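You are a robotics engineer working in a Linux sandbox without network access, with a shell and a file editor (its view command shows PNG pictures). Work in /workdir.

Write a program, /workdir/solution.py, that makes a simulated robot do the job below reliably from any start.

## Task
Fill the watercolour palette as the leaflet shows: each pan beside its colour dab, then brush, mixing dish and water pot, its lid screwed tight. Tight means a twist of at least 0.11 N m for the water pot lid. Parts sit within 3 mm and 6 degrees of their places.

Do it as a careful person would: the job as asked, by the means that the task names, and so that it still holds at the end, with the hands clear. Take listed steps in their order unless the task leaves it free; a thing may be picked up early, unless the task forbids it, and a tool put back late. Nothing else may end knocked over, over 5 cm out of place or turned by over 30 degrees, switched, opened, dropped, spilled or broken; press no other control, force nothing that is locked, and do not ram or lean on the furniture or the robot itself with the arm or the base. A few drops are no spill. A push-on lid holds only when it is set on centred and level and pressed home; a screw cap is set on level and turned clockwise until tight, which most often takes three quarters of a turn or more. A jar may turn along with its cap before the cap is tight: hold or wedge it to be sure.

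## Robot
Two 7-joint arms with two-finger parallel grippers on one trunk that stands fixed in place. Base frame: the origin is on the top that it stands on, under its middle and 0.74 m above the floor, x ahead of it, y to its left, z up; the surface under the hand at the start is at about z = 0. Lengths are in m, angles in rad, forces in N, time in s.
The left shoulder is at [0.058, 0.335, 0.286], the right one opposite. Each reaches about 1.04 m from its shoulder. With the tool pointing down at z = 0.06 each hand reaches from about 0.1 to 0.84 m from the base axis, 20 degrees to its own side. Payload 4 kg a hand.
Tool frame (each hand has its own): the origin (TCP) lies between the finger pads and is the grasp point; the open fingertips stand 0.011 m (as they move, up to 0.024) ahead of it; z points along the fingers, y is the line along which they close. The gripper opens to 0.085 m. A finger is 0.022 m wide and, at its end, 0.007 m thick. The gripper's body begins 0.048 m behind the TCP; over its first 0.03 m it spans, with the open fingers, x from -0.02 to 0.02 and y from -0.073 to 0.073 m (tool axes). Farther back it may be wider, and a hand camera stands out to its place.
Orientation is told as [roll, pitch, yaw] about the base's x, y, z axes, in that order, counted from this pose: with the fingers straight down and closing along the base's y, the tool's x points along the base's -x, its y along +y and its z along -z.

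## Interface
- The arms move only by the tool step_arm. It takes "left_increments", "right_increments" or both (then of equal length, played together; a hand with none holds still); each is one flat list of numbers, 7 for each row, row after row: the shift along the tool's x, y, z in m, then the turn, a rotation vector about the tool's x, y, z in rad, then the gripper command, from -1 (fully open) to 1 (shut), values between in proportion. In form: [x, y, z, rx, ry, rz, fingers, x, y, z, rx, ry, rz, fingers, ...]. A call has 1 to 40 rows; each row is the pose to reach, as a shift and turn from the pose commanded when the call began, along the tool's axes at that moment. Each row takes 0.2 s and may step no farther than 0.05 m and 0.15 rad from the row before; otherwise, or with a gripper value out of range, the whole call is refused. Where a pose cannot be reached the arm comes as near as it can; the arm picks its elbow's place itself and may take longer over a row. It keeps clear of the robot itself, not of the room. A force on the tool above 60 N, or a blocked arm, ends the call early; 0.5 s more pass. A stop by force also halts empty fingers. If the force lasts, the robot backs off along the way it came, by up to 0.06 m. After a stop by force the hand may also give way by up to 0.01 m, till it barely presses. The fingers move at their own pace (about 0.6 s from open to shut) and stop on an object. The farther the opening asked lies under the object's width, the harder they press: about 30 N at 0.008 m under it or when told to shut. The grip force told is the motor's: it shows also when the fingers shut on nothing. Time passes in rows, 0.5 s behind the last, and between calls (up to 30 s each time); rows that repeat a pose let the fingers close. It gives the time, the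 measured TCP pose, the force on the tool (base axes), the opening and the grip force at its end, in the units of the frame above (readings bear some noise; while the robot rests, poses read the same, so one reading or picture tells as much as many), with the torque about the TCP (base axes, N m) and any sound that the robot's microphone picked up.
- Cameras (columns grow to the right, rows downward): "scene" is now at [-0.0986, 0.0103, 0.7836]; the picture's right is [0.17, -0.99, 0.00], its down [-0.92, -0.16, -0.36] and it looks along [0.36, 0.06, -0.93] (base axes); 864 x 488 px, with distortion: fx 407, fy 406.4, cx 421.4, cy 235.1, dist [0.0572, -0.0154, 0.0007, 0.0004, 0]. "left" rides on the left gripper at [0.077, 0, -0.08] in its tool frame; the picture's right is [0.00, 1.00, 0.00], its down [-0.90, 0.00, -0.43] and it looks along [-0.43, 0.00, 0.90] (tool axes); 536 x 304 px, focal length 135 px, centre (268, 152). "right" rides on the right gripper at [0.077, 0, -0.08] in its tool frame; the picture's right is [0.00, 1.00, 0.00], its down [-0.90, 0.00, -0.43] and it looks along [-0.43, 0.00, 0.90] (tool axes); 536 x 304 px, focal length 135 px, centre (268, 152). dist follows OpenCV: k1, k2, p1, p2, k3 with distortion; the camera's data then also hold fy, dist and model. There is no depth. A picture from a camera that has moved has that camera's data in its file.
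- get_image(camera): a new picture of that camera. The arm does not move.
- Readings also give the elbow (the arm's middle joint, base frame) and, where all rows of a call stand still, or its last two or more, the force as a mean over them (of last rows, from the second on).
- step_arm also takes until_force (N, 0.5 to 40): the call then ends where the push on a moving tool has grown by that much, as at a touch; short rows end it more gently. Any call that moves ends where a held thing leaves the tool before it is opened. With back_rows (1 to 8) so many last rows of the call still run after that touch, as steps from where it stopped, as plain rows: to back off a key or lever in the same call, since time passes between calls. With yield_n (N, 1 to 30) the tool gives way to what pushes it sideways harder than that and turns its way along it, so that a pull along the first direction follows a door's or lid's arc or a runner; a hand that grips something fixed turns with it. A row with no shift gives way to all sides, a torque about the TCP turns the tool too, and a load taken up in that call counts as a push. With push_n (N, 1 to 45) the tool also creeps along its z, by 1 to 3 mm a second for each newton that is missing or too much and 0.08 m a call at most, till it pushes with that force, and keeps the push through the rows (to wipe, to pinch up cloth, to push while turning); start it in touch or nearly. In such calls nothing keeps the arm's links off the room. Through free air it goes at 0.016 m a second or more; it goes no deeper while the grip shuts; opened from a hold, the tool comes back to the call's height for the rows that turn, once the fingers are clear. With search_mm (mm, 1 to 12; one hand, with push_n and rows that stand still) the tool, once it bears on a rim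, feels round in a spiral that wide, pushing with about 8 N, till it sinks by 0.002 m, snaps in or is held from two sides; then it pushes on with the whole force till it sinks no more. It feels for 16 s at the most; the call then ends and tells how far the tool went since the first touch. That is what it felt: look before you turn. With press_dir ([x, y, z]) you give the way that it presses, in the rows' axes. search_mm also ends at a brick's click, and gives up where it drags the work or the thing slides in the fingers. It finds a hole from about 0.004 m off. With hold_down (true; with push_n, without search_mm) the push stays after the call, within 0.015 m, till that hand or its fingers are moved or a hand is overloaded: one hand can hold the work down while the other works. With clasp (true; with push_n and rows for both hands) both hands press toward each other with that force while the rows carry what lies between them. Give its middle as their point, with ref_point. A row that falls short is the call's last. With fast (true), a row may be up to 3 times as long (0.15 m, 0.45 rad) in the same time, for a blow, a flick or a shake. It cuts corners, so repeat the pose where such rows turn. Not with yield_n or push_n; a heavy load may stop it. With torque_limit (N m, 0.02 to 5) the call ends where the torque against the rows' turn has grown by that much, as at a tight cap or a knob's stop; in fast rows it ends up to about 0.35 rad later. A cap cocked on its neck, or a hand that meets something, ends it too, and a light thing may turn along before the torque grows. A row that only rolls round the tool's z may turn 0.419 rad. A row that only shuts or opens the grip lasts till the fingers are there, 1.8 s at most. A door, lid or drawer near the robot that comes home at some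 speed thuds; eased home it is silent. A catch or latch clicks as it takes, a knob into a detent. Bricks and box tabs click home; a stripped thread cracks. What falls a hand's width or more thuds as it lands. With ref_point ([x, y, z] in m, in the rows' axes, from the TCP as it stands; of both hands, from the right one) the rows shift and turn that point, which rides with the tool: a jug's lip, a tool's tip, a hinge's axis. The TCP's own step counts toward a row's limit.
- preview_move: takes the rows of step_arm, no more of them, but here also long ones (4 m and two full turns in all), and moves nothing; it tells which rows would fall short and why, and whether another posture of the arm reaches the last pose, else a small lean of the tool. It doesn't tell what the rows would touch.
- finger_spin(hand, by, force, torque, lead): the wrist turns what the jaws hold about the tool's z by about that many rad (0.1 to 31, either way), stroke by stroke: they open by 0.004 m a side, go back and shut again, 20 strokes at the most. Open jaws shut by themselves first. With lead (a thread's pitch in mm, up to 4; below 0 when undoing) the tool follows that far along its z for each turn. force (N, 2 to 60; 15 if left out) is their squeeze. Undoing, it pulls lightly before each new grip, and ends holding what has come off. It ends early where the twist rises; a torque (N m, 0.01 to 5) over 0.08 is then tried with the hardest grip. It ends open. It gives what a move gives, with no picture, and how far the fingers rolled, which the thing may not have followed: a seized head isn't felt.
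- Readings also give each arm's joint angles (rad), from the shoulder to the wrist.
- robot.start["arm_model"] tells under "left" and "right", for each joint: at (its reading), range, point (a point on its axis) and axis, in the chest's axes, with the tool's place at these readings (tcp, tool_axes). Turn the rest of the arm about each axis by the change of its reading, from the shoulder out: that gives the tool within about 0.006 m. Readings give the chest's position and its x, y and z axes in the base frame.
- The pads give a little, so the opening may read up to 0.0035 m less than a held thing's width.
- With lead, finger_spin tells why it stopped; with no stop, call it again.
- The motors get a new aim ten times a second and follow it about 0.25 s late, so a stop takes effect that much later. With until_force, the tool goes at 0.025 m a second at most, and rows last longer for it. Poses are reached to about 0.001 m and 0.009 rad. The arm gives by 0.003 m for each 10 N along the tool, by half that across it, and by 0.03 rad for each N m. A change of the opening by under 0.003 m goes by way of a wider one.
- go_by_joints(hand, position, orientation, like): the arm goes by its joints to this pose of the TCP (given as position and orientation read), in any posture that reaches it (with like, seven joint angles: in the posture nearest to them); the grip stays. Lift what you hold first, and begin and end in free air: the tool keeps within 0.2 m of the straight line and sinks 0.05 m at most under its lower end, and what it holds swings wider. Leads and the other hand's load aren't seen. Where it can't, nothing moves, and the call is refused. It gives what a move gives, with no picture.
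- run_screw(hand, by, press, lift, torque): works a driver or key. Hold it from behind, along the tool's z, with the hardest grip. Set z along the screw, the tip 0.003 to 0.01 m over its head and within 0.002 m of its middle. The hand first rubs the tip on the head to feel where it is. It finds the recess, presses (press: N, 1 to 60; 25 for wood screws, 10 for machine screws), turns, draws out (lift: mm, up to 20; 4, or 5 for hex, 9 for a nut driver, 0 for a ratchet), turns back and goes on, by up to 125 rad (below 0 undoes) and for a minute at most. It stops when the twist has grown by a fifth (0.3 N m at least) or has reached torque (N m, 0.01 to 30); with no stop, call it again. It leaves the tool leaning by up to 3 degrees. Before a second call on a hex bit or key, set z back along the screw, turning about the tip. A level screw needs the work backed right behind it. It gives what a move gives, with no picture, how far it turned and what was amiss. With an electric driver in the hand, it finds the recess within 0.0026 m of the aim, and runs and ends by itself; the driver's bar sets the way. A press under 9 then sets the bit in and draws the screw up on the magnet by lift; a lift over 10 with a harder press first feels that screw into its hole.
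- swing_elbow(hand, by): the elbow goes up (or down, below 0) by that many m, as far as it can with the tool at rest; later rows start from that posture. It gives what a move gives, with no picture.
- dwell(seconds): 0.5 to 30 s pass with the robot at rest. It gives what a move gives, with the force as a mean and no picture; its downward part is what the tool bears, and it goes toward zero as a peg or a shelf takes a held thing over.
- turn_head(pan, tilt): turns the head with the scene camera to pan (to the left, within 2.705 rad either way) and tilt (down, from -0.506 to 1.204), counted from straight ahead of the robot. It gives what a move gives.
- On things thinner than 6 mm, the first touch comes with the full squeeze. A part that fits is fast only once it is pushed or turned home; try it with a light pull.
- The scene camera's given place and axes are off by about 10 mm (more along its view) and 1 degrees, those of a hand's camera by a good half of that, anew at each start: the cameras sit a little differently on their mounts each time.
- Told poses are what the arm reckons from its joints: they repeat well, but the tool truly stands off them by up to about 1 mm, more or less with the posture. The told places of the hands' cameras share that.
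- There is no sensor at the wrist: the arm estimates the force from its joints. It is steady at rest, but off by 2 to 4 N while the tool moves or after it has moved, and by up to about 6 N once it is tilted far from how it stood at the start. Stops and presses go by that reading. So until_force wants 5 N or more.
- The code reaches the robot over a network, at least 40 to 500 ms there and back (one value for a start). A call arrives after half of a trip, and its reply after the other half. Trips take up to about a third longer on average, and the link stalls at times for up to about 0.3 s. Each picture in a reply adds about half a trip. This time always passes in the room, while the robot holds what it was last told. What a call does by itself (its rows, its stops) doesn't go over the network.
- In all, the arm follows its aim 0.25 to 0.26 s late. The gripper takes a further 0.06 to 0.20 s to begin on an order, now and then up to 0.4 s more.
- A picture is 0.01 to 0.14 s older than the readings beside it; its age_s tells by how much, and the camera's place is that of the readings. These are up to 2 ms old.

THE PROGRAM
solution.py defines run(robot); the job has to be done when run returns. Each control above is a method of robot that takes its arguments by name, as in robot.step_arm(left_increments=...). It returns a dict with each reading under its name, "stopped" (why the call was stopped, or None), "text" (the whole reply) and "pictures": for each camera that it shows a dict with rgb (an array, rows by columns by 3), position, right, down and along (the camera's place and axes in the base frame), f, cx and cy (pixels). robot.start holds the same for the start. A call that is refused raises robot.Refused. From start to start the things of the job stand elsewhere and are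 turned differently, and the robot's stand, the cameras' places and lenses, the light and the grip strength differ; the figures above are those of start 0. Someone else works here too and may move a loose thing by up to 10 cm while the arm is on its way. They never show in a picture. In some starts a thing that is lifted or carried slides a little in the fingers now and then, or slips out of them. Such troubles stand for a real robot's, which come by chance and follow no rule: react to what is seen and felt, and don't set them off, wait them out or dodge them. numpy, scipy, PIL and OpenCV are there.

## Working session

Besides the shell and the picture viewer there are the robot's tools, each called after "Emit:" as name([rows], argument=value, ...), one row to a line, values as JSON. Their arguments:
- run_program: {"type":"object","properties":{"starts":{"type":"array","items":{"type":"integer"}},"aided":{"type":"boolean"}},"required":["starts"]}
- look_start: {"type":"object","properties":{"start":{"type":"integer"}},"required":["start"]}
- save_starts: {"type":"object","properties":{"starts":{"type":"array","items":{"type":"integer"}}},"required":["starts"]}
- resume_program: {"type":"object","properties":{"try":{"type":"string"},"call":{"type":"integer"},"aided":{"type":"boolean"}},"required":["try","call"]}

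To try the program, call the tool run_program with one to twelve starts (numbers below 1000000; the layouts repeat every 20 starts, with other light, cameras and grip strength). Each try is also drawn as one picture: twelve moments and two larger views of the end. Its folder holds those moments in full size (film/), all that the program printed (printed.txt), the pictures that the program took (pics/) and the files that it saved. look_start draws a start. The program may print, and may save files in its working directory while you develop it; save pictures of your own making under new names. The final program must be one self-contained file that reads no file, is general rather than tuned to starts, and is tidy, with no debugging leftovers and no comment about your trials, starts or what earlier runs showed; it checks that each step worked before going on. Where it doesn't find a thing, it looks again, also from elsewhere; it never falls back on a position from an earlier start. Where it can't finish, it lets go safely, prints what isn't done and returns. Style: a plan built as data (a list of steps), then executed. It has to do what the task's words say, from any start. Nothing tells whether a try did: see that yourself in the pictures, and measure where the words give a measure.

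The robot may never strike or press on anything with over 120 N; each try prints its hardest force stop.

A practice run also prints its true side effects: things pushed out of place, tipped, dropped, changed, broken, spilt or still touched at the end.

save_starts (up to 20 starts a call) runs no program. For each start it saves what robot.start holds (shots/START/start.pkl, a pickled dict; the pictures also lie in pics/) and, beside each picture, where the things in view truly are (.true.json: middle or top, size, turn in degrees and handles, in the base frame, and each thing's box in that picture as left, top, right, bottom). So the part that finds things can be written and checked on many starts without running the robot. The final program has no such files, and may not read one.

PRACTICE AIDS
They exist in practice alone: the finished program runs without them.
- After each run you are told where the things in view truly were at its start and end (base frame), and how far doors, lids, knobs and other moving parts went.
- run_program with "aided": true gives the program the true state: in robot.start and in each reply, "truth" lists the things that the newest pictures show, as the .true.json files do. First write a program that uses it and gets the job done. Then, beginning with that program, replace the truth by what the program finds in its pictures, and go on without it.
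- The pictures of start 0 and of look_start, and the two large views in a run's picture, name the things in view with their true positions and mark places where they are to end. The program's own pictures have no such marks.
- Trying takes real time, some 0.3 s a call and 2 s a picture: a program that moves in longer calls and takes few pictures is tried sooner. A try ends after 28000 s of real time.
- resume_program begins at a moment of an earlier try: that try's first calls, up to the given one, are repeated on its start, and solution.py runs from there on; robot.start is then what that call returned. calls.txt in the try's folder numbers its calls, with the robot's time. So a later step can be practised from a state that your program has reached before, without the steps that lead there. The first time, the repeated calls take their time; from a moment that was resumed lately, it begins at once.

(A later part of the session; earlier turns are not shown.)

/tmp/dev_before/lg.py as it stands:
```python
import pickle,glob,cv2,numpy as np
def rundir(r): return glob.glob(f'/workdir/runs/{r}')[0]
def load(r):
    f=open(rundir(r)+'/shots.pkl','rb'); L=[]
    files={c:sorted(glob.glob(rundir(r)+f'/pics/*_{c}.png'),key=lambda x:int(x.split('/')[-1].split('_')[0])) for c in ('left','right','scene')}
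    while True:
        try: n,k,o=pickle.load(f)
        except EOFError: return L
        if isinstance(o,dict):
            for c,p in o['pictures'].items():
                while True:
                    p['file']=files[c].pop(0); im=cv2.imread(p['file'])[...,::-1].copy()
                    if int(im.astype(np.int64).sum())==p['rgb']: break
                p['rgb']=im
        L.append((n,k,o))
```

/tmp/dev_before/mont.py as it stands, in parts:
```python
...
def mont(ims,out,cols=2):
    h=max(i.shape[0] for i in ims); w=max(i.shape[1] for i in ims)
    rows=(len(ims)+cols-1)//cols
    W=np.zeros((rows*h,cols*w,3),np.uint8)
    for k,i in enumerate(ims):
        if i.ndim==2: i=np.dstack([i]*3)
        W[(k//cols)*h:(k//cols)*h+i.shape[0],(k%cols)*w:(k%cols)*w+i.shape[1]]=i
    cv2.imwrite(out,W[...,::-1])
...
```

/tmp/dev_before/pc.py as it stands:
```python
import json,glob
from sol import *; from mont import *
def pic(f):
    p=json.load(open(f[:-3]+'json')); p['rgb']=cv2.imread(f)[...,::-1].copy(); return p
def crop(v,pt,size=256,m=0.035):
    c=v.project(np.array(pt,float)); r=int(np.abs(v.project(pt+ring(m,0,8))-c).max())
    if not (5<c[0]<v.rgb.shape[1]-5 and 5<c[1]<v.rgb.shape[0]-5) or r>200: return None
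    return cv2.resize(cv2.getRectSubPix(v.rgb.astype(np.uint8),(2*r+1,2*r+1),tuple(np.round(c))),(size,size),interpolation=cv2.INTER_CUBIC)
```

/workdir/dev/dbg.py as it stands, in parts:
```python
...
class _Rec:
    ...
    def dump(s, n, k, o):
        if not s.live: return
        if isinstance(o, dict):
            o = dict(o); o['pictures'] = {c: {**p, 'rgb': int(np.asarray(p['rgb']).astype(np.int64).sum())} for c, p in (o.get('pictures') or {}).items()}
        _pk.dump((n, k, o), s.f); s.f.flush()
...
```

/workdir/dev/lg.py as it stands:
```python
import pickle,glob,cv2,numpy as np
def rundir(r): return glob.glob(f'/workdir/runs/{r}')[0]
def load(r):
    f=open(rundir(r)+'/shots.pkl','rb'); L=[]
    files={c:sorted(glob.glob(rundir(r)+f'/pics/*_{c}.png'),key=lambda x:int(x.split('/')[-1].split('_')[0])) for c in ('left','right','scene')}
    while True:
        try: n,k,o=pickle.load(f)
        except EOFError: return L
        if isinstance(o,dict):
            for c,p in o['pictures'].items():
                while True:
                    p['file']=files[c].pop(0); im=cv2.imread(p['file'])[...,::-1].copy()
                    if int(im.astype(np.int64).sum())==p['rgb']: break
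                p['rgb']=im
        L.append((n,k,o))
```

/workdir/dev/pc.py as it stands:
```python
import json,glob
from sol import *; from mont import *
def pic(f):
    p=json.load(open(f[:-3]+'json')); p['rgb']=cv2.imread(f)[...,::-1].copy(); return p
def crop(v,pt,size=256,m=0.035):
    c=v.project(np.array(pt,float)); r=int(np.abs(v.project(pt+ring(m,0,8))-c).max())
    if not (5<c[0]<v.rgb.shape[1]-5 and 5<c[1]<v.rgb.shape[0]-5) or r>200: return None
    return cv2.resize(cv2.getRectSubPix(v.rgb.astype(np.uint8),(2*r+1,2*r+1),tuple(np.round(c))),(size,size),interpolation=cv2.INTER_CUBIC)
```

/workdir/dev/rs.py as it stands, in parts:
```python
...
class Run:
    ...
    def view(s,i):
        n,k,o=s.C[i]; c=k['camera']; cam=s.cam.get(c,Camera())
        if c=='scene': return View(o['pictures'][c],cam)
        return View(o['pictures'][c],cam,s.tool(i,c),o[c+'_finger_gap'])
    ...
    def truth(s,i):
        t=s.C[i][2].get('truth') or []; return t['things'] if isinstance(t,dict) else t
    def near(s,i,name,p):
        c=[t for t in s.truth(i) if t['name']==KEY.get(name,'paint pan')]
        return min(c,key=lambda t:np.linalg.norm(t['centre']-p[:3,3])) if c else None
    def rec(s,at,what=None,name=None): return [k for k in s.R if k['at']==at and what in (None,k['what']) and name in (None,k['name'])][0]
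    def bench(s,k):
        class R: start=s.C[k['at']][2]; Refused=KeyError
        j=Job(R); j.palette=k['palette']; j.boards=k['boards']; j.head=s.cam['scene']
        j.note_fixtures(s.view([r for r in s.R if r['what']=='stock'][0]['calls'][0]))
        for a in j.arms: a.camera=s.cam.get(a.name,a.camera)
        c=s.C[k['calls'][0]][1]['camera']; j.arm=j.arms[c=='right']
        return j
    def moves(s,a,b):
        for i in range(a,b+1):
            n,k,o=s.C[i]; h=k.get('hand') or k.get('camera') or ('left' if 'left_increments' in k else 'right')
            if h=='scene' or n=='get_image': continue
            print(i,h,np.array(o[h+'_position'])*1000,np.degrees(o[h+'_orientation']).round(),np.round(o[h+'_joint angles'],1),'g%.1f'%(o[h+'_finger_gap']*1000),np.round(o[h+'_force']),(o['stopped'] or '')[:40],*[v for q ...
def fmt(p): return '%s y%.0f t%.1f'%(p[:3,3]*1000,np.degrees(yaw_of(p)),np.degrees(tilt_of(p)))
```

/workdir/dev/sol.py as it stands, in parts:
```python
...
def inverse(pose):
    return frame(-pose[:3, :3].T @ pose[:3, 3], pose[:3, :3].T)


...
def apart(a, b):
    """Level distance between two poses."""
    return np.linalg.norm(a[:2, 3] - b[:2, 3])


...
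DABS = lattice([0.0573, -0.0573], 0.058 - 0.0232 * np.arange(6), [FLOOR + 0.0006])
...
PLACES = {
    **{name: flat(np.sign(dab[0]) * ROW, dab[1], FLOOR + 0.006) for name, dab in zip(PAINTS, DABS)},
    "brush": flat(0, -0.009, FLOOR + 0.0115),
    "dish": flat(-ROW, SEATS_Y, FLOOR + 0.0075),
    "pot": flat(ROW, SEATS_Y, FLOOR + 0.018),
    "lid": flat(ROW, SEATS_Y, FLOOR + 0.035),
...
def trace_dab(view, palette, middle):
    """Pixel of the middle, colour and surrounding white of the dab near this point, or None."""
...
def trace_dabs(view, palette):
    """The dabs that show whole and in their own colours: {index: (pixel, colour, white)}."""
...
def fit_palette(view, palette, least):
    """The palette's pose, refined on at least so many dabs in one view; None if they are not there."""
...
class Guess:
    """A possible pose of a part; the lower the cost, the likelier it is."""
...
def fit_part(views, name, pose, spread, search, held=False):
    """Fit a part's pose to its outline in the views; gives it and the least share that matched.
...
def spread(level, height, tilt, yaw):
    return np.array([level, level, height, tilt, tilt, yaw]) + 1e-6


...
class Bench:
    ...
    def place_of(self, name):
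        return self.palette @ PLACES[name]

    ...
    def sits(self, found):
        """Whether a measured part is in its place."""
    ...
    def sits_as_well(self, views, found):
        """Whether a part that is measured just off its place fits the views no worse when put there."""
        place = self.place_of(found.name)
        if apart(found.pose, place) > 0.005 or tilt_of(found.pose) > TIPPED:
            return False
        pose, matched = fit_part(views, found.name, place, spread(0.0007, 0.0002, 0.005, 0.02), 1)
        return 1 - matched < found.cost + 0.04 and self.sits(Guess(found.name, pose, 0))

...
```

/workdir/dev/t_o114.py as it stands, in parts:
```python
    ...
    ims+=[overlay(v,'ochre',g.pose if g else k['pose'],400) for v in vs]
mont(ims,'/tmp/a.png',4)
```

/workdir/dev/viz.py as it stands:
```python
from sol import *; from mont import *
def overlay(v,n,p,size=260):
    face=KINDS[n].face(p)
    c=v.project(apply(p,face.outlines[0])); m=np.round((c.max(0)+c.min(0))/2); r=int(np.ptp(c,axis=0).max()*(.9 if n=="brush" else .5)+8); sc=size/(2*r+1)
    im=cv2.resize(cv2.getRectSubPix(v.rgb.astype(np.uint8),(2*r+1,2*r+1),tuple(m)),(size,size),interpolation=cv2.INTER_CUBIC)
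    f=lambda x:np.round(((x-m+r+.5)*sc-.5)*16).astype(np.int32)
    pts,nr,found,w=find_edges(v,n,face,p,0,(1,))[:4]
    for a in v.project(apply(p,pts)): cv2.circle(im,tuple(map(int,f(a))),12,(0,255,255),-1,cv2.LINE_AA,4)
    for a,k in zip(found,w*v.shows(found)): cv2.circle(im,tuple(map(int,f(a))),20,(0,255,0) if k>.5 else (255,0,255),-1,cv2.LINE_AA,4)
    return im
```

```bash
cd /workdir/dev; sed -n '/\[419 /,/\[507 /p' ../runs/024_start125/printed.txt | grep "held \|load " | cut -c1-150; cat > t_x.py <<'E'
from rs import *
r=Run('024_start125'); r.moves(407,432)
print([i for i in r.shots if 370<i<535])
ims=[]
for c in [i for i in r.shots if 372<i<=375 or 402<i<=406 or 416<i<=419 or 490<i<=500 or 524<i<=529]:
    v=r.view(c); im=v.rgb.astype(np.uint8).copy()
    if im.shape[0]!=304: continue
    cv2.putText(im,str(c),(5,20),0,.7,(255,255,0),2); ims.append(im)
    if 490<c<500:
        P=r.rec(489,'measure','dish')['palette']; print(c,len(trace_dabs(v,P)),fit_palette(v,P,2))
mont(ims,'/tmp/a.png',3)
E
./py t_x.py; cat p3*.py
```

```text
  [425 794s] held grey [ 0.9 -0.3  0. ] [0.  2.2 0.1] m0.67 prior | err [-0.7  0.7 -0.1] y0 true t0
  [425 794s] load grey | err [-0.6  0.2 -0.6] y0 true t0
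  [429 799s] held grey [ 1.  -0.2  0. ] [ 0.1  1.9 -0.2] m0.65 prior | err [-0.1  0.5  0.5] y0 true t0
  [429 799s] load grey | err [-0.1 -0.1 -0.1] y0 true t0
  [476 863s] load brush | err [-0.3  0.6  1.4] y0 true t9
  [495 904s] held dish [ 0.2  0.1 -0. ] [ 0.  -0.2  0.2] m0.72 prior | err [-0.1  0.1  0.9] y-8 true t0
  [495 904s] load dish | err [-0.2 -0.1  0.8] y-8 true t0
407 left [277.2 139.5  74.7] [ -2. -23.  91.] [1.2 0.6 0.3 2.1 0.1 0.8 0.5] g44.0 [-0.  1. -2.] 
408 left [278.5 139.2  49.9] [ -2. -23.  91.] [1.2 0.6 0.3 2.1 0.1 0.7 0.5] g44.4 [ 1.  2. -1.] 
409 left [278.1 138.6  51.4] [ -2. -23.  91.] [1.2 0.6 0.3 2.1 0.1 0.7 0.5] g30.0 [-2.  0.  3.] 
410 left [277.4 139.5  74.9] [ -2. -23.  91.] [1.2 0.6 0.3 2.1 0.1 0.8 0.5] g30.0 [-1. -0. -3.] 
411 left [179.9  51.7  50.9] [  0. -15.  60.] [1.4 0.6 0.1 2.2 0.2 0.6 0.6] g30.0 [ 0.  1. -3.] 
412 left [179.7  51.4  33.3] [  0. -15.  60.] [1.4 0.6 0.1 2.2 0.2 0.6 0.6] g30.0 [ 0.  1. -0.] stopped in row 1 (left hand): the force 
413 left [179.8  51.2  33.3] [  0. -15.  60.] [1.4 0.6 0.1 2.2 0.2 0.6 0.6] g30.0 [-2.  1.  1.] stopped in row 1 (left hand): the force 
414 left [179.8  51.2  33.3] [  0. -15.  60.] [1.4 0.6 0.1 2.2 0.2 0.6 0.6] g40.4 [-1.  1.  1.] 
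415 left [180.   51.3  78.9] [  0. -15.  60.] [1.4 0.5 0.1 2.1 0.2 0.7 0.6] g40.4 [-0.  0. -4.] 
416 left [254.9 110.7  67.4] [-0. -0. 90.] [ 0.9  0.4  0.1  2.3 -0.1  0.4  0.8] g50.4 [2. 0. 0.] 
418 left [185.1  60.4  73.9] [ 0. -0. 60.] [ 1.1  0.4 -0.   2.3  0.   0.4  0.9] g52.0 [ 0.  2. -2.] 
420 left [186.9  59.5  53.7] [ 0. -0. 60.] [ 1.1  0.5 -0.   2.3  0.   0.3  0.9] g44.0 [-1.  1. -1.] 
421 left [187.2  59.6  28.4] [ 0. -0. 60.] [ 1.1  0.6 -0.   2.3  0.   0.2  0.9] g44.0 [-0.  2. -2.] 
422 left [187.2  59.6  28.6] [ 0. -0. 60.] [ 1.1  0.6 -0.   2.3  0.1  0.2  0.9] g30.0 [ 0.  2. -1.] 
423 left [186.8  60.1  53.3] [ 0. -0. 60.] [ 1.1  0.5 -0.   2.3  0.1  0.3  0.9] g30.0 [ 0.  1. -3.] 
424 left [277.5 152.5  70.8] [-0. -0. 90.] [ 0.8  0.4  0.1  2.4 -0.1  0.4  1. ] g30.0 [-0.  2. -1.] 
426 left [309.1 207.3 140.2] [ 0. -0. 90.] [ 0.6  0.2  0.1  2.3 -0.   0.7  1.2] g30.0 [-0. -1. -3.] 
428 left [278.1 152.3  70.3] [ 0. -0. 90.] [ 0.7  0.4  0.1  2.4 -0.1  0.4  1. ] g30.0 [-1.  2. -2.] 
430 left [277.4 153.3  58.5] [ 0. -0. 90.] [ 0.7  0.4  0.1  2.4 -0.1  0.3  1. ] g30.0 [ 1.  2. -2.] 
431 left [277.8 153.2  50.1] [ 0. -0. 90.] [ 0.7  0.5  0.   2.4 -0.1  0.3  1. ] g30.0 [0. 2. 0.] stopped in row 1 (left hand): the force 
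432 left [278.2 153.   50.2] [ 0. -0. 90.] [ 0.7  0.5  0.   2.4 -0.1  0.3  1. ] g30.0 [-1.  2. -2.] stopped in row 1 (left hand): the force 
[371, 373, 375, 377, 379, 381, 384, 390, 396, 398, 400, 402, 404, 406, 417, 419, 425, 427, 429, 464, 466, 468, 470, 476, 483, 485, 487, 489, 495, 497, 501, 509, 511, 517, 519, 521, 527, 529, 531, 533]
495 0 None
497 0 None
# ---------------------------------------------------------------- pictures

CAMERA_IN_TOOL = frame((0.077, 0, -0.0803), (0, -0.4451, 0)) @ flat(0, 0, 0, np.pi / 2)


def fingertip(gap):
    """How far the fingertips stand ahead of the TCP at this opening."""
    return np.sqrt(0.057 ** 2 - (gap / 2 - 0.0055) ** 2) - 0.0326


@dataclass
class Camera:
    """What has been learnt about a camera: its mounting error and its colours."""
    mount: np.ndarray = field(default_factory=frame)
    white: np.ndarray = field(default_factory=lambda: np.full(3, 210.0))
    colours: dict = field(default_factory=lambda: {k: np.array(c) for k, c in COLOURS.items()})


class View:
    """One picture with the geometry of the camera that took it."""

    def __init__(self, picture, camera, tool=None, gap=None):
        self.camera, self.rgb = camera, np.asarray(picture["rgb"], np.float32)
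        axes = np.array([picture[k] for k in ("right", "down", "along")]).T
        self.told = frame(picture["position"], Rotation.from_matrix(axes).as_matrix())
        self.focal = np.array([picture["f"], picture.get("fy", picture["f"])])
        self.centre = np.array([picture["cx"], picture["cy"]]) - 0.5
        self.dist = np.asarray(picture.get("dist", np.zeros(5)), float)
        self.clear = np.ones(self.rgb.shape[:2], np.uint8)
        self.blobs = self.tool = None
        if tool is not None:
            self.told = blend(self.told, tool @ CAMERA_IN_TOOL, 0.5)
            self.tool = self.told @ inverse(CAMERA_IN_TOOL)
            self.mask_fingers(gap)

    @property
    def pose(self):
        return self.told @ self.camera.mount

    def mask_fingers(self, gap):
        tip = fingertip(gap)
        for side in (-1, 1):
            pad = lattice([-0.012, 0.012], side * (gap / 2 + np.array([0, 0.009])), [tip + 0.001, -0.02])
            link = np.r_[lattice([-0.016, 0.016], side * (gap / 2 + np.array([0.004, 0.018])), [tip - 0.018]),
                         lattice([-0.021, 0.021], [side * 0.01, side * 0.08], [-0.048])]
            for piece in (pad, link):
                hull = cv2.convexHull(np.round(self.project(apply(self.tool, piece))).astype(np.int32))
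                cv2.fillConvexPoly(self.clear, hull, 0)

    def project(self, points, pose=None):
        seen = apply(inverse(self.pose if pose is None else pose), points)
        xy = np.clip(seen[..., :2] / np.maximum(seen[..., 2:], 1e-3), -50, 50)
        if self.dist.any():
            k1, k2, p1, p2, k3 = self.dist
            r2 = np.minimum((xy ** 2).sum(-1, keepdims=True), 2.0)
            skew = np.array([p2, p1])
            xy = xy * (1 + r2 * (k1 + r2 * (k2 + r2 * k3)) + 2 * (xy @ skew)[..., None]) + r2 * skew
        return xy * self.focal + self.centre

    def on_level(self, pixels, z):
        """Where the rays through these pixels meet the level z."""
        xy = (np.asarray(pixels, float).reshape(-1, 2) - self.centre) / self.focal
        if self.dist.any():
            xy = cv2.undistortPoints(xy[:, None], np.eye(3), self.dist)[:, 0]
        pose = self.pose
        rays = np.c_[xy, np.ones(len(xy))] @ pose[:3, :3].T
        return pose[:3, 3] + rays * (z - pose[2, 3]) / np.minimum(rays[:, 2:], -1e-3)

    def shows(self, pixels):
        return pick(self.clear, pixels, cv2.INTER_NEAREST) > 0

    def colour_at(self, pixels):
        return pick(self.rgb, pixels) / self.camera.white


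def pick(image, pixels, method=cv2.INTER_LINEAR):
    """The image's values at a list or a grid of pixels."""
    grid = np.asarray(pixels, np.float32)
    values = cv2.remap(image, grid.reshape(-1, grid.shape[-2], 2), None, method)
    return values.reshape(grid.shape[:-1] + image.shape[2:])


def tone(colour):
    """Colour as hue and saturation, with a lesser weight on the brightness."""
    total = np.sum(colour, -1, keepdims=True) + 0.15
    return np.concatenate([(np.asarray(colour) + 0.05) / total, 0.13 * np.log(total)], -1)


def tone_gap(a, b):
    return np.linalg.norm(tone(a) - tone(b), axis=-1)


# ---------------------------------------------------------------- the palette

def spot_palette(view, near=(0.35, 0.0), reach=0.45):
    """Rough pose of the palette: where the pattern of dabs fits best."""
    step = 0.002
    span = np.arange(-reach - 0.09, reach + 0.09, step)
    grid = lattice(near[0] + span, near[1] + span, DABS[:1, 2]).reshape(len(span), len(span), 3)
    pixels = view.project(grid)
    top = view.colour_at(pixels).astype(np.float32)
    white = cv2.blur(cv2.dilate(top, np.ones((9, 9))), (5, 5))
    tones, shown = tone(top / np.maximum(white, 0.2)), view.shows(pixels)
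    likeness = [shown * np.exp(-((tones - tone(c)) ** 2).sum(-1) / (0.6 * tone_gap(c, np.ones(3))) ** 2)
                for c in PAINTS.values()]
    rim = 43
    size = len(span) - 2 * rim
    best, pose = 3.0, None
    for yaw in np.radians(np.arange(-180, 180, 2)):
        offsets = np.round(apply(flat(0, 0, 0, yaw), DABS)[:, :2] / step).astype(int) + rim
        score = sum(image[i:i + size, j:j + size] for image, (i, j) in zip(likeness, offsets))
        _, peak, _, (j, i) = cv2.minMaxLoc(cv2.blur(score, (3, 3)))
        if peak > best:
            best, pose = peak, flat(*grid[i + rim, j + rim, :2], 0, yaw)
    return pose


def trace_dab(view, palette, middle):
    """Pixel of the middle, colour and surrounding white of the dab near this point, or None."""
    spokes = ring(1, 0, 40) * (0.005, 0.0085, 0)
    radii = np.linspace(0, 1.7, 52)
    each = np.arange(len(spokes))
    for _ in range(4):
        pixels = view.project(apply(palette, middle + spokes[:, None] * radii[:, None]))
        if not view.shows(pixels[:, :42]).all():
            return None
        colours = view.colour_at(pixels)
        colour = np.median(colours[:, :14], (0, 1))
        change = np.linalg.norm(colours - colour, axis=-1)
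        level = max(0.5 * np.median(change[:, 38:45]), 0.04)
        edge = np.argmax(change > level, 1)
        inner, outer = change[each, edge - 1], change[each, edge]
        radius = radii[edge - 1] + radii[1] * np.clip((level - inner) / (outer - inner + 1e-9), 0, 1)
        moments = cv2.moments((spokes[:, :2] * radius[:, None] * 1000).astype(np.float32))
        if moments["m00"] < 20:
            return None
        middle = middle + np.array([moments["m10"], moments["m01"], 0]) / moments["m00"] / 1000
    least = 60 if view.tool is None else 100  # square mm; from as far as the head, blur makes a dab look smaller
    if (edge > 0).all() and least < moments["m00"] < 175:
        return view.project(apply(palette, middle)), colour, np.median(colours[:, 40:46], (0, 1))
    return None


def trace_dabs(view, palette):
    """The dabs that show whole and in their own colours: {index: (pixel, colour, white)}."""
    found = {}
    for index, name in enumerate(PAINTS):
        dab = trace_dab(view, palette, DABS[index])
        if dab and tone_gap(dab[1] / dab[2], view.camera.colours[name]) < 0.16:
            found[index] = dab
    return found


def dab_errors(view, dabs, palette, camera_pose=None):
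    pixels = np.array([dab[0] for dab in dabs.values()])
    return (view.project(apply(palette, DABS[list(dabs)]), camera_pose) - pixels).ravel()


def fit_palette(view, palette, least):
    """The palette's pose, refined on at least so many dabs in one view; None if they are not there."""
    dabs = trace_dabs(view, palette)
    if len(dabs) < least:
        return None
    for stiffness in (200, 10):
        fit = least_squares(lambda x: np.r_[dab_errors(view, dabs, palette @ flat(*x[:2], 0, x[2])), stiffness * x[2]],
                            np.zeros(3), loss="soft_l1", f_scale=0.2, x_scale=(1, 1, 10))
        if np.median(abs(fit.fun)) < 0.3 and (len(dabs) > 3 or abs(fit.x).max() < 0.002):
            return palette @ flat(*fit.x[:2], 0, fit.x[2])
    return None


def fit_mount(sightings, palette, palette_known=False):
    """A camera's mount and the palette's pose from (view, dabs) pairs, and the worst view's misfit."""
    slack = 1e-5 if palette_known else 1.0
    scale = np.array([0.008] * 3 + [0.015] * 3 + [slack] * 3)

    def poses(x):
        x = x * scale
        return frame(x[:3], x[3:6]), palette @ flat(x[6], x[7], 0, x[8])

    def errors(x):
        mount, pose = poses(x)
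        return np.concatenate([dab_errors(v, dabs, pose, v.told @ mount) for v, dabs in sightings] + [0.3 * x])

    fit = least_squares(errors, least_squares(errors, np.zeros(9), x_scale="jac").x,
                        loss="soft_l1", f_scale=0.4, x_scale="jac")
    mount, pose = poses(fit.x)
    return mount, pose, max(np.median(abs(dab_errors(v, dabs, pose, v.told @ mount))) for v, dabs in sightings)


def fit_camera(camera, sightings, palette, palette_known=False):
    """Learn a camera's mount and colours from (view, dabs) pairs; gives the palette's pose."""
    camera.mount, pose, _ = fit_mount(sightings, palette, palette_known)
    for index, name in enumerate(PAINTS):
        seen = [dabs[index][1] / dabs[index][2] for _, dabs in sightings if index in dabs]
        if seen:
            camera.colours[name] = np.median(seen, 0)
    camera.white = camera.white * np.median([dab[2] for _, dabs in sightings for dab in dabs.values()], 0)
    return pose
```

View /tmp/a.png

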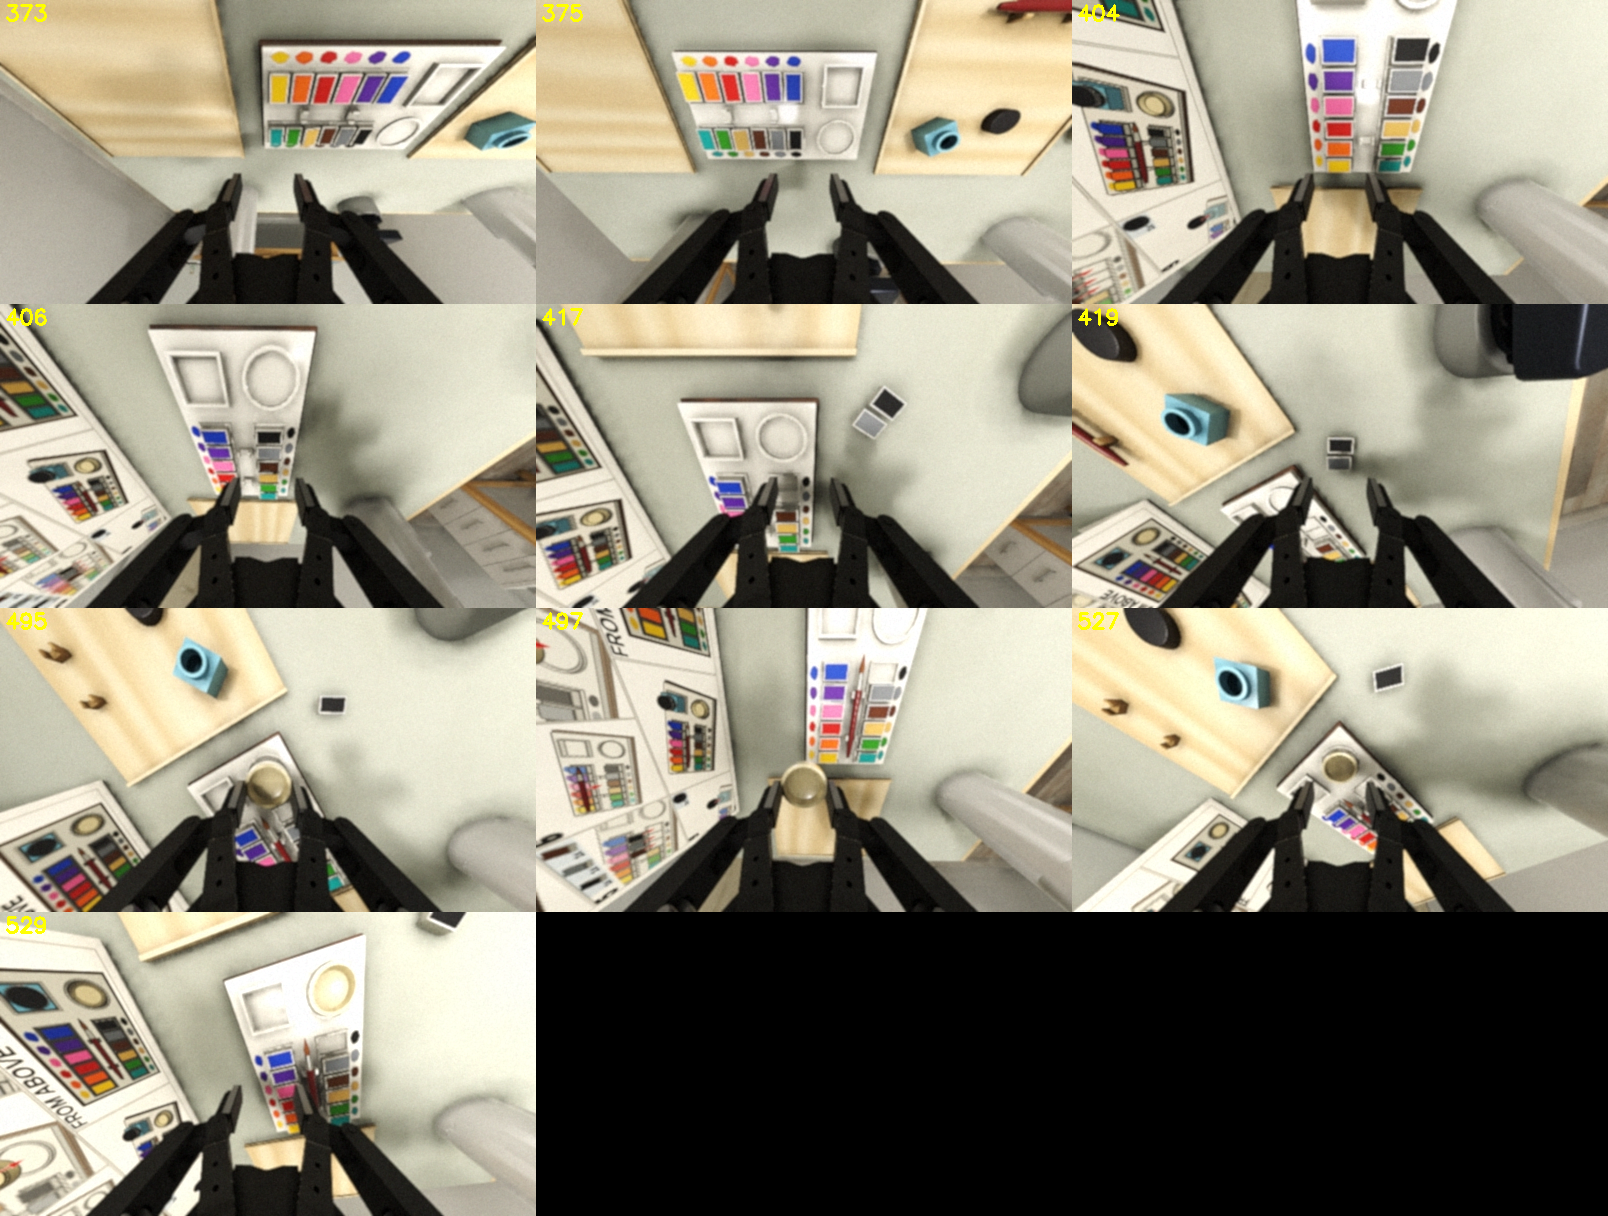

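```bash
cd /workdir/dev; cat > t_x.py <<'E'
from rs import *
import sol
r=Run('024_start125'); r.moves(430,462); print(r.C[431][2]['text'][:900])
for c in (425,429,464): print(c,[(t['centre'],t['yaw'],t['tilt']) for t in r.truth(c) if t['name']=='paint pan' and t['centre'][0]<.3])
ims=[]
for at in (375,406):
    k=r.rec(at,'measure','grey'); vs=[r.view(c) for c in k['calls']]
    pl=k['palette']@PLACES['grey']; p,m=fit_part(vs,'grey',pl,spread(0.0007, 0.0002, 0.005, 0.02),1); print(fmt(p),m)
    ims+=[overlay(v,'grey',q,400) for q in (k['result'][0],p) for v in vs]
om=cv2.moments
def mom(x):
    m=om(x); A.append(m['m00']); return m
cv2.moments=mom
for c in (373,375,404,406,425,427,429,497,529):
    v=r.view(c); P=r.rec(489,'measure','dish')['palette']; o=[]
    for i in range(12):
        A=[]; d=trace_dab(v,P,DABS[i]); o.append('%.0f%s'%(A[-1],'*' if d else '') if len(A)==4 else '-')
    print(c,*o)
mont(ims,'/tmp/a.png',4)
E
./py t_x.py
```

```text
430 left [277.4 153.3  58.5] [ 0. -0. 90.] [ 0.7  0.4  0.1  2.4 -0.1  0.3  1. ] g30.0 [ 1.  2. -2.] 
431 left [277.8 153.2  50.1] [ 0. -0. 90.] [ 0.7  0.5  0.   2.4 -0.1  0.3  1. ] g30.0 [0. 2. 0.] stopped in row 1 (left hand): the force 
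432 left [278.2 153.   50.2] [ 0. -0. 90.] [ 0.7  0.5  0.   2.4 -0.1  0.3  1. ] g30.0 [-1.  2. -2.] stopped in row 1 (left hand): the force 
433 left [279.1 152.9  56.4] [ 0. -0. 90.] [ 0.7  0.4  0.1  2.4 -0.1  0.3  1. ] g30.0 [ 0.  1. -2.] 
434 left [278.2 154.4  59.1] [ 0.  0. 90.] [ 0.7  0.4  0.   2.4 -0.1  0.3  1. ] g30.0 [-1.  0. -3.] 
435 left [278.8 154.   50.5] [-0.  0. 90.] [ 0.7  0.5  0.   2.4 -0.1  0.3  1. ] g30.0 [ 0. -0. -0.] stopped in row 1 (left hand): the force 
436 left [278.3 154.   50.7] [ 0. -0. 90.] [ 0.7  0.5  0.   2.4 -0.1  0.3  1. ] g30.0 [-2.  0.  2.] stopped in row 1 (left hand): the force 
437 left [278.5 154.3  56.3] [-0. -0. 90.] [ 0.7  0.4  0.   2.4 -0.1  0.3  1. ] g30.0 [ 0.  2. -2.] 
438 left [278.5 152.2  58.4] [-0.  0. 90.] [ 0.7  0.4  0.   2.4 -0.1  0.3  1. ] g30.0 [ 0.  0. -2.] 
439 left [278.1 152.1  50.4] [-0.  0. 90.] [ 0.7  0.5  0.   2.4 -0.1  0.3  1. ] g30.0 [-1.  1.  1.] stopped in row 1 (left hand): the force 
440 left [278.1 152.   50.3] [-0.  0. 90.] [ 0.7  0.5  0.   2.4 -0.1  0.3  1. ] g30.0 [-0.  1. -0.] stopped in row 1 (left hand): the force 
441 left [279.  151.2  56.7] [ 0.  0. 90.] [ 0.7  0.4  0.   2.4 -0.1  0.3  1. ] g30.0 [-1.  3. -2.] 
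442 left [276.6 153.3  58.6] [ 0. -0. 90.] [ 0.7  0.4  0.   2.4 -0.1  0.3  1. ] g30.0 [-0.  2. -2.] 
443 left [276.9 153.2  50. ] [ 0. -0. 90.] [ 0.7  0.5  0.   2.4 -0.1  0.3  1. ] g30.0 [ 0.  0. -1.] stopped in row 1 (left hand): the force 
444 left [276.9 152.9  50. ] [ 0. -0. 90.] [ 0.7  0.5  0.   2.4 -0.1  0.3  0.9] g30.0 [-0. -1. -0.] stopped in row 1 (left hand): the force 
445 left [276.5 152.9  56.1] [ 0. -0. 90.] [ 0.7  0.4  0.   2.4 -0.1  0.3  0.9] g30.0 [-1.  2. -2.] 
446 left [280.2 152.9  58.4] [ 0. -0. 90.] [ 0.7  0.4  0.   2.4 -0.1  0.3  0.9] g30.0 [ 0.  3. -2.] 
447 left [278.5 153.3  50.3] [ 0. -0. 90.] [ 0.7  0.5  0.   2.4 -0.1  0.3  0.9] g30.0 [1. 2. 2.] stopped in row 1 (left hand): the force 
448 left [279.2 153.1  50.5] [ 0. -0. 90.] [ 0.7  0.5  0.   2.4 -0.1  0.3  0.9] g30.0 [ 2.  2. -2.] stopped in row 1 (left hand): the force 
449 left [279.2 153.1  56.4] [ 0. -0. 90.] [ 0.7  0.4  0.   2.4 -0.   0.3  0.9] g30.0 [-1.  2. -4.] 
450 left [278.2 156.8  58.7] [ 0. -0. 90.] [ 0.7  0.4  0.   2.4 -0.   0.3  0.9] g30.0 [ 0.  2. -1.] 
451 left [278.8 156.1  52.5] [ 0. -0. 90.] [ 0.7  0.5  0.   2.4 -0.   0.3  0.9] g30.0 [ 0.  1. -2.] stopped in row 1 (left hand): the force 
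452 left [278.6 155.6  51.2] [ 0.  0. 90.] [ 0.7  0.5  0.   2.4 -0.   0.3  1. ] g30.0 [-2.  2. -3.] stopped in row 1 (left hand): the force 
453 left [278.4 156.2  57.9] [ 0.  0. 90.] [ 0.7  0.4  0.   2.4 -0.   0.3  1. ] g30.0 [ 0.  1. -2.] 
454 left [278.3 150.8  58.9] [-0.  0. 90.] [ 0.7  0.4  0.   2.4 -0.   0.3  0.9] g30.0 [ 1.  4. -1.] 
455 left [278.5 150.4  54.8] [-0.  0. 90.] [ 0.7  0.5  0.   2.4 -0.   0.3  0.9] g30.0 [ 0. -0. -1.] stopped in row 1 (left hand): the force 
456 left [278.4 150.6  54.3] [-0.  0. 90.] [ 0.7  0.5  0.   2.4 -0.   0.3  0.9] g30.0 [ 3.  1. -1.] stopped in row 1 (left hand): the force 
457 left [278.3 150.3  60.4] [-0.  0. 90.] [ 0.7  0.4  0.   2.4 -0.   0.3  0.9] g30.0 [-0.  2. -2.] 
458 left [278.6 152.9  58.4] [ 0.  0. 90.] [ 0.7  0.4  0.   2.4 -0.   0.3  0.9] g30.0 [ 1.  2. -2.] 
459 left [278.2 152.8  50.3] [ 0.  0. 90.] [ 0.7  0.5  0.   2.4 -0.   0.3  0.9] g30.0 [ 0.  1. -2.] stopped in row 1 (left hand): the force 
460 left [278.1 152.7  50.2] [-0.  0. 90.] [ 0.7  0.5  0.   2.4 -0.   0.3  0.9] g30.0 [ 0.  0. -2.] stopped in row 1 (left hand): the force 
461 left [277.7 152.7  50.1] [ 0.  0. 90.] [ 0.7  0.5  0.   2.4 -0.   0.3  0.9] g33.2 [-2.  1. -2.] 
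462 left [278.5 152.6  95.2] [ 0.  0. 90.] [ 0.7  0.3  0.   2.3 -0.   0.5  0.9] g33.2 [ 0.  0. -1.] 
t: 802.3
left_position: [0.2778, 0.1532, 0.0501]
left_orientation: [0.002, -0.002, 1.574]
left_force: [0.2, 2.3, 0.3]
left_torque: [-0.35, 0.1, 0.15]
left_finger_gap: 0.03
left_grip_force: 18.5
left_joint angles: [0.716, 0.469, 0.049, 2.379, -0.073, 0.297, 0.965]
left_elbow: [0.208, 0.2088, 0.6609]
right_position: [0.2187, -0.6195, 0.2696]
right_orientation: [0.0, 0.0, -2.618]
right_force: [1.3, -1.3, -0.9]
right_torque: [0.27, 0.2, -0.01]
right_finger_gap: 0.05
right_grip_force: 0.2
right_joint angles: [-0.173, 0.129, 1.021, 1.906, -0.12, 1.171, 1.761]
right_elbow: [0.1169, -0.3489, 0.702]
left joints allow a turn about the tool's z of: [3.491, -5.411]
chest position: [-0.0001, -0.0, 0.2858]
chest axes: [[1.0, 0.0, 0.0], [0.0, 1.0, 0.0], [0.0, 0.0, 1.0]]
head pan, tilt: [-0.002, 1.152]
stopped in row 1 (left hand): the force on the tool changed by as much as was asked; the commanded pos
425 [([0.278, 0.245, 0.024], -90.0, 0), ([0.278, 0.222, 0.024], -90.0, 0), ([0.278, 0.198, 0.024], 90.0, 0), ([0.278, 0.174, 0.024], 90.0, 0), ([0.278, 0.152, 0.049], -90.0, 0), ([0.173, 0.039, 0.006], -121.0, 0)]
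429 [([0.278, 0.245, 0.024], -90.0, 0), ([0.278, 0.222, 0.024], -90.0, 0), ([0.278, 0.198, 0.024], 90.0, 0), ([0.278, 0.174, 0.024], 90.0, 0), ([0.278, 0.152, 0.048], -90.0, 0), ([0.173, 0.039, 0.006], -121.0, 0)]
464 [([0.278, 0.245, 0.024], -90.0, 0), ([0.278, 0.222, 0.024], -90.0, 0), ([0.278, 0.198, 0.024], 90.0, 0), ([0.278, 0.175, 0.024], 90.0, 0), ([0.278, 0.152, 0.024], -90.0, 0), ([0.173, 0.039, 0.006], -121.0, 0)]
[278.1 151.6  24.1] y-0 t0.0 0.6052631578947368
[278.1 151.9  24. ] y0 t0.0 0.5853658536585366
373 99 119* 111* 121* 117* 108* 140* 145 182 118 80 51
375 97 110* 101* 119* 112* 105* 90 89 111 88 122 83
404 82 101* 97 117* 115* 109* 95 100* 111* 103* 133* 109*
406 - - 71 96 88 113 76 78 91 87 117* 95
425 - - - 129 100 100 - - - - - 100*
427 78 90 82 96 94 93 88 86 108* 87 117* 91
429 - - - 100 92 92 - - - - - 100*
497 82 87 86 99 97 97 103 113 125 98 133 89
529 76 88 81 104* 91 93 - - 109* 91 138 95
```

View /tmp/a.png

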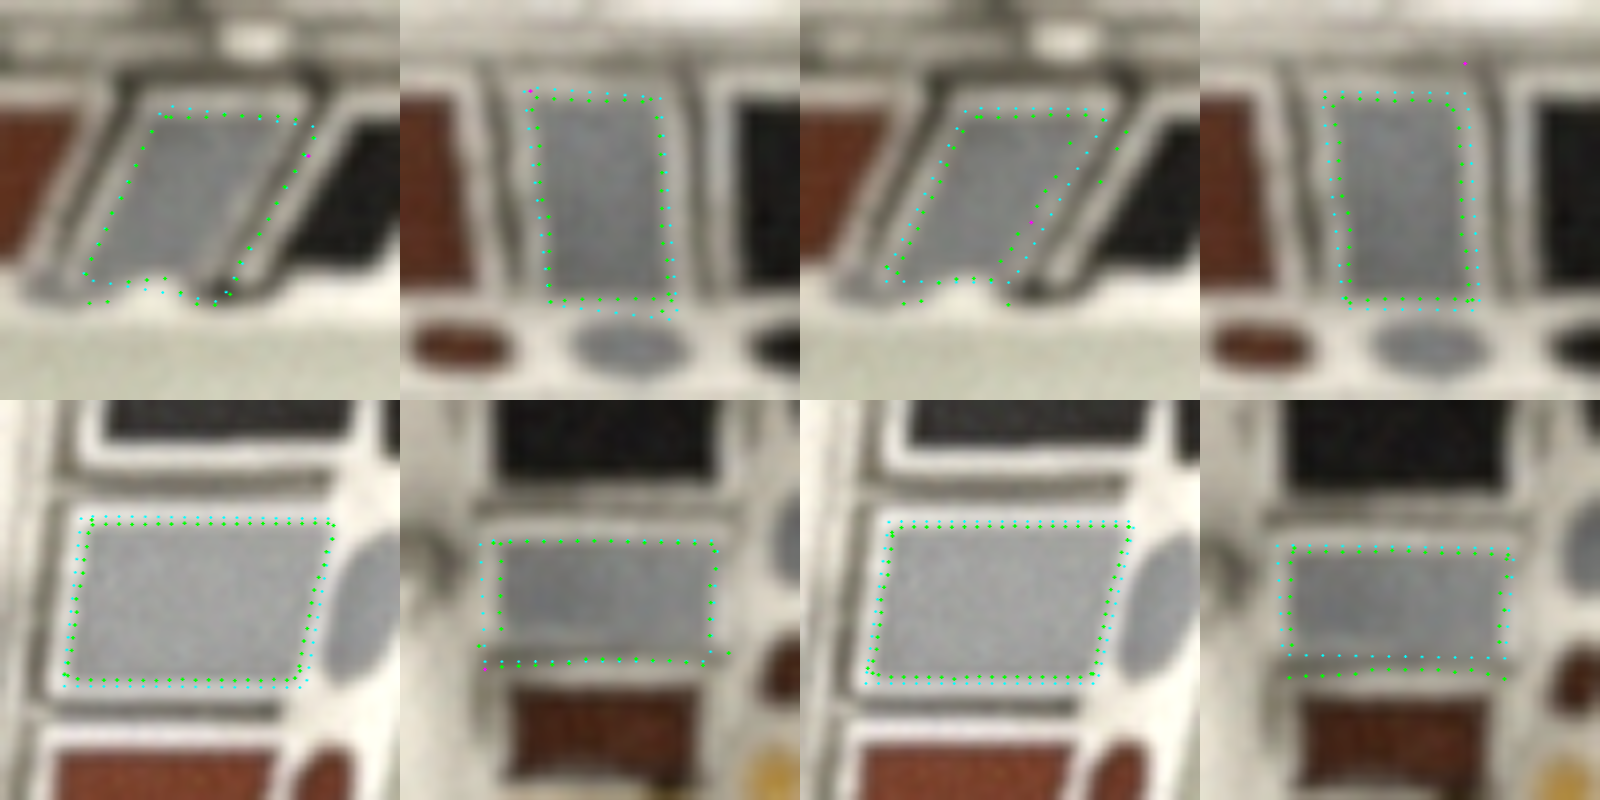

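```bash
cd /workdir/dev; cat > t_sit.py <<'E'
from rs import *
import sys,pickle
out=[]
for s in sys.argv[2:]:
    r=Run(s); j=None
    for k in r.R:
        if k['what']!='measure': continue
        j=j or r.bench(k); j.palette=k['palette']; j.tight=True; n=k['name']; pl=j.place_of(n)
        if apart(k['pose'],pl)>.008: continue
        t=r.near(k['calls'][1],n,pl)
        if t is None or np.linalg.norm(t['centre']-pl[:3,3])>.01: continue
        seated=(t['tilt']<4 or n=='brush') and np.linalg.norm(t['centre']-pl[:3,3])<.0024
        vs=[r.view(i) for i in k['calls']]; res=k['result']
        g=res and Guess(n,*res); a=bool(g) and j.sits(g); b=bool(g) and (a or j.sits_as_well(vs,g))
        rays=[(inverse(pl)@v.pose)[:3,3] for v in vs]
        out.append((s,k['at'],n,seated,a,b,rays))
        if b!=seated or not seated: print(s,k['at'],n,'seated' if seated else 'OFF t%d %s'%(t['tilt'],(t['centre']-pl[:3,3])*1000),a,b,res and fmt(inverse(pl)@res[0])+' c%.2f'%res[1],*[(x*1000).round() for x in rays],flush=True)
pickle.dump(out,open(sys.argv[1],'wb')); print(len(out))
E
(./py t_sit.py /tmp/sA.pkl $(ls ../runs | grep -E '^0(17|22)') > /tmp/sA.txt 2>&1 &); ./py t_sit.py /tmp/sB.pkl $(ls ../runs | grep -E '^0(23|24)') > /tmp/sB.txt 2>&1; sleep 5; cat /tmp/sA.txt /tmp/sB.txt
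```

```text
017_start55 417 orange seated False False [ 0.3  1.4 -0.2] y-1 t13.4 c0.11 [ 25.  62. 238.] [  -2. -120.  196.]
017_start55 417 brush seated False False [-0.2 -2.2  2.6] y0 t2.6 c0.11 [ 56. 105. 232.] [ 29. -76. 190.]
017_start72 77 yellow seated False False [-0.8  0.8  0.9] y180 t11.2 c0.07 [  5.  86. 153.] [  5. -27. 145.]
017_start72 314 grey seated False False [  0.5 -22.6  -0.1] y-180 t6.3 c0.00 [ 61. 103. 173.] [ 61. -37. 173.]
017_start72 375 pot seated False False [-0.4  1.2 -0.3] y179 t9.6 c0.26 [103.  -6. 126.] [ -4.  71. 145.]
017_start72 418 brush seated False False [0.2 0.4 2.1] y0 t1.7 c0.08 [ 31.  69. 168.] [ 33. -71. 168.]
022_start106 268 ochre seated False False [1.  1.1 1.1] y-0 t11.3 c0.13 [  -0. -102.  114.] [ 67. -29. 118.]
022_start106 421 grey seated False False [ 0.7 -1.5  1.2] y0 t9.8 c0.17 [116. 103. 165.] [ 59. -38. 155.]
022_start108 380 brush seated False False [-0.1 -0.8  1.6] y1 t2.8 c0.18 [ 12.  78. 149.] [ 34. -60. 128.]
022_start111 288 ochre seated False False [ 1.7 -1.   3.3] y179 t5.3 c0.20 [   2. -102.  120.] [ 62. -35. 131.]
022_start113 172 pink seated False False None [  3.  72. 142.] [  3. -38. 135.]
1027
023_start112 410 brush seated False False [0.5 0.5 1.7] y0 t2.1 c0.11 [ 35.  72. 162.] [ 20. -67. 162.]
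023_start115 433 yellow seated False False [ 0.  -1.6  1.2] y0 t16.1 c0.15 [ 31.  36. 214.] [   0. -137.  172.]
023_start116 447 brush seated False False [-0.1 -0.4  2. ] y1 t2.3 c0.13 [ 49.  64. 137.] [ 24. -74. 158.]
023_start119 323 brush OFF t9 [ 0.  -2.9  0.5] False False [ 0.2 -2.7  1.3] y-0 t0.9 c0.22 [ -2. -73. 144.] [-100.  -31.  121.]
023_start119 327 brush OFF t9 [-0.1 -3.   0.5] False False [ 0.2 -3.1  0.7] y-0 t0.8 c0.20 [-100.  -33.  122.] [ -0. -77. 147.]
023_start119 334 brush OFF t9 [ 0.2 -3.1  0.5] False False [ 0.3 -3.   1.1] y-0 t0.7 c0.19 [-100.  -34.  122.] [ -1. -30. 167.]
023_start119 338 brush OFF t9 [-0.  -3.1  0.5] False False None [-101.  -34.  122.] [ -2. -99.  66.]
023_start119 395 brush OFF t9 [ 0.2 -2.9  0.5] False False [ 0.5 -2.8  1.3] y-0 t0.9 c0.32 [-72.   6. 152.] [ 49. -64. 152.]
023_start119 399 brush OFF t9 [ 0.1 -3.1  0.5] False False [-0.4 -2.9  0.5] y0 t0.6 c0.39 [ 99. -35. 122.] [ -1. -99.  67.]
023_start119 418 brush seated False False None [ -2. -96.  66.] [ 98. -32. 120.]
023_start121 412 brush OFF t9 [0.5 2.7 0.5] True True [0.3 1.8 1.3] y0 t0.0 c0.19 [ -6.  84. 142.] [-102.   25.  120.]
023_start121 487 brush OFF t9 [0.4 3.1 0.5] False False [0.3 2.  1.8] y0 t0.8 c0.12 [ 40.  73. 141.] [ 14. -65. 161.]
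023_start121 491 brush OFF t9 [0.7 2.7 0.5] True True [0.3 1.9 1.2] y0 t0.1 c0.17 [ 94.  39. 112.] [ -6.  86. 146.]
023_start132 398 pot seated False False [-0.4  0.   0.1] y178 t6.7 c0.26 [107.   3. 131.] [ -7.  80. 152.]
023_start133 483 brush seated False False [0.6 0.6 2.2] y0 t2.3 c0.11 [ 20.  68. 161.] [ 25. -71. 161.]
024_start119 240 ochre seated False False [ 0.3 -1.6 -0.8] y-180 t12.3 c0.13 [ -1. -85. 148.] [ 74.   8. 140.]
024_start119 317 black seated False False [-1.7 -0.6  2.6] y1 t2.4 c0.16 [  -2. -110.  126.] [-72. -31. 141.]
024_start125 252 ochre seated False False [1.6 0.7 3.1] y-2 t10.5 c0.37 [  -1. -112.  130.] [ 74. -31. 138.]
024_start125 256 ochre seated False False [1.4 0.5 3. ] y-1 t7.0 c0.20 [ 76. -29. 141.] [  -0. -109.  119.]
024_start125 283 ochre OFF t13 [-0.5  0.5  2. ] True True [-0.3  0.1  1.3] y-0 t1.8 c0.14 [  -2. -112.  133.] [ 75. -31. 138.]
024_start125 375 ochre OFF t13 [-0.5  0.7  2. ] False False [ 0.7 -1.4  4.6] y1 t1.2 c0.21 [119.  57. 151.] [ 64. -82. 172.]
024_start125 375 grey seated False False [ 0.5 -2.3  2.8] y-179 t15.3 c0.15 [119. 104. 151.] [ 64. -35. 172.]
024_start125 379 ochre OFF t13 [-0.5  0.5  2. ] False False [-0.4  2.   1.3] y-0 t20.0 c0.11 [ 25. -57. 151.] [ 32.  53. 151.]
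024_start125 384 ochre OFF t13 [-0.6  0.8  2. ] False False [-0.9  1.5  1.5] y1 t12.4 c0.14 [ 80. -10. 139.] [   2. -112.  126.]
024_start125 398 ochre seated False False [-0.2 -1.4 -0.8] y-180 t11.5 c0.10 [ -2. -87. 155.] [ 59.   7. 146.]
024_start125 406 grey seated False False [1.  0.5 2. ] y-0 t8.0 c0.20 [ 60.   3. 149.] [   0. -109.  137.]
024_start125 529 dish seated False False None [-59. -58. 152.] [ 58.  -9. 146.]
024_start125 555 pot seated False False [-0.7  1.3  0.8] y91 t4.5 c0.29 [ -1. -83. 148.] [-62.   6. 146.]
024_start125 599 blue seated False False [0.2 1.6 0.5] y-0 t14.7 c0.15 [ 54. 140. 181.] [-10. -20. 174.]
024_start126 286 ochre seated False False [1.3 1.5 2.5] y-1 t11.5 c0.16 [  0. -99. 117.] [ 67. -24. 123.]
024_start126 441 yellow seated False False [-1.  -1.2 -0.3] y0 t14.6 c0.15 [ 29.  31. 219.] [  -5. -141.  177.]
024_start128 377 dish seated False False None [ 70.  69. 162.] [ 48. -70. 182.]
024_start129 208 pink seated False False [0.7 1.  1.9] y-0 t4.0 c0.21 [  -4. -100.  117.] [ 43.  39. 130.]
024_start129 290 ochre seated False False [0.9 1.2 2.7] y180 t14.5 c0.23 [  -3. -102.  116.] [ 65. -30. 123.]
1057
```

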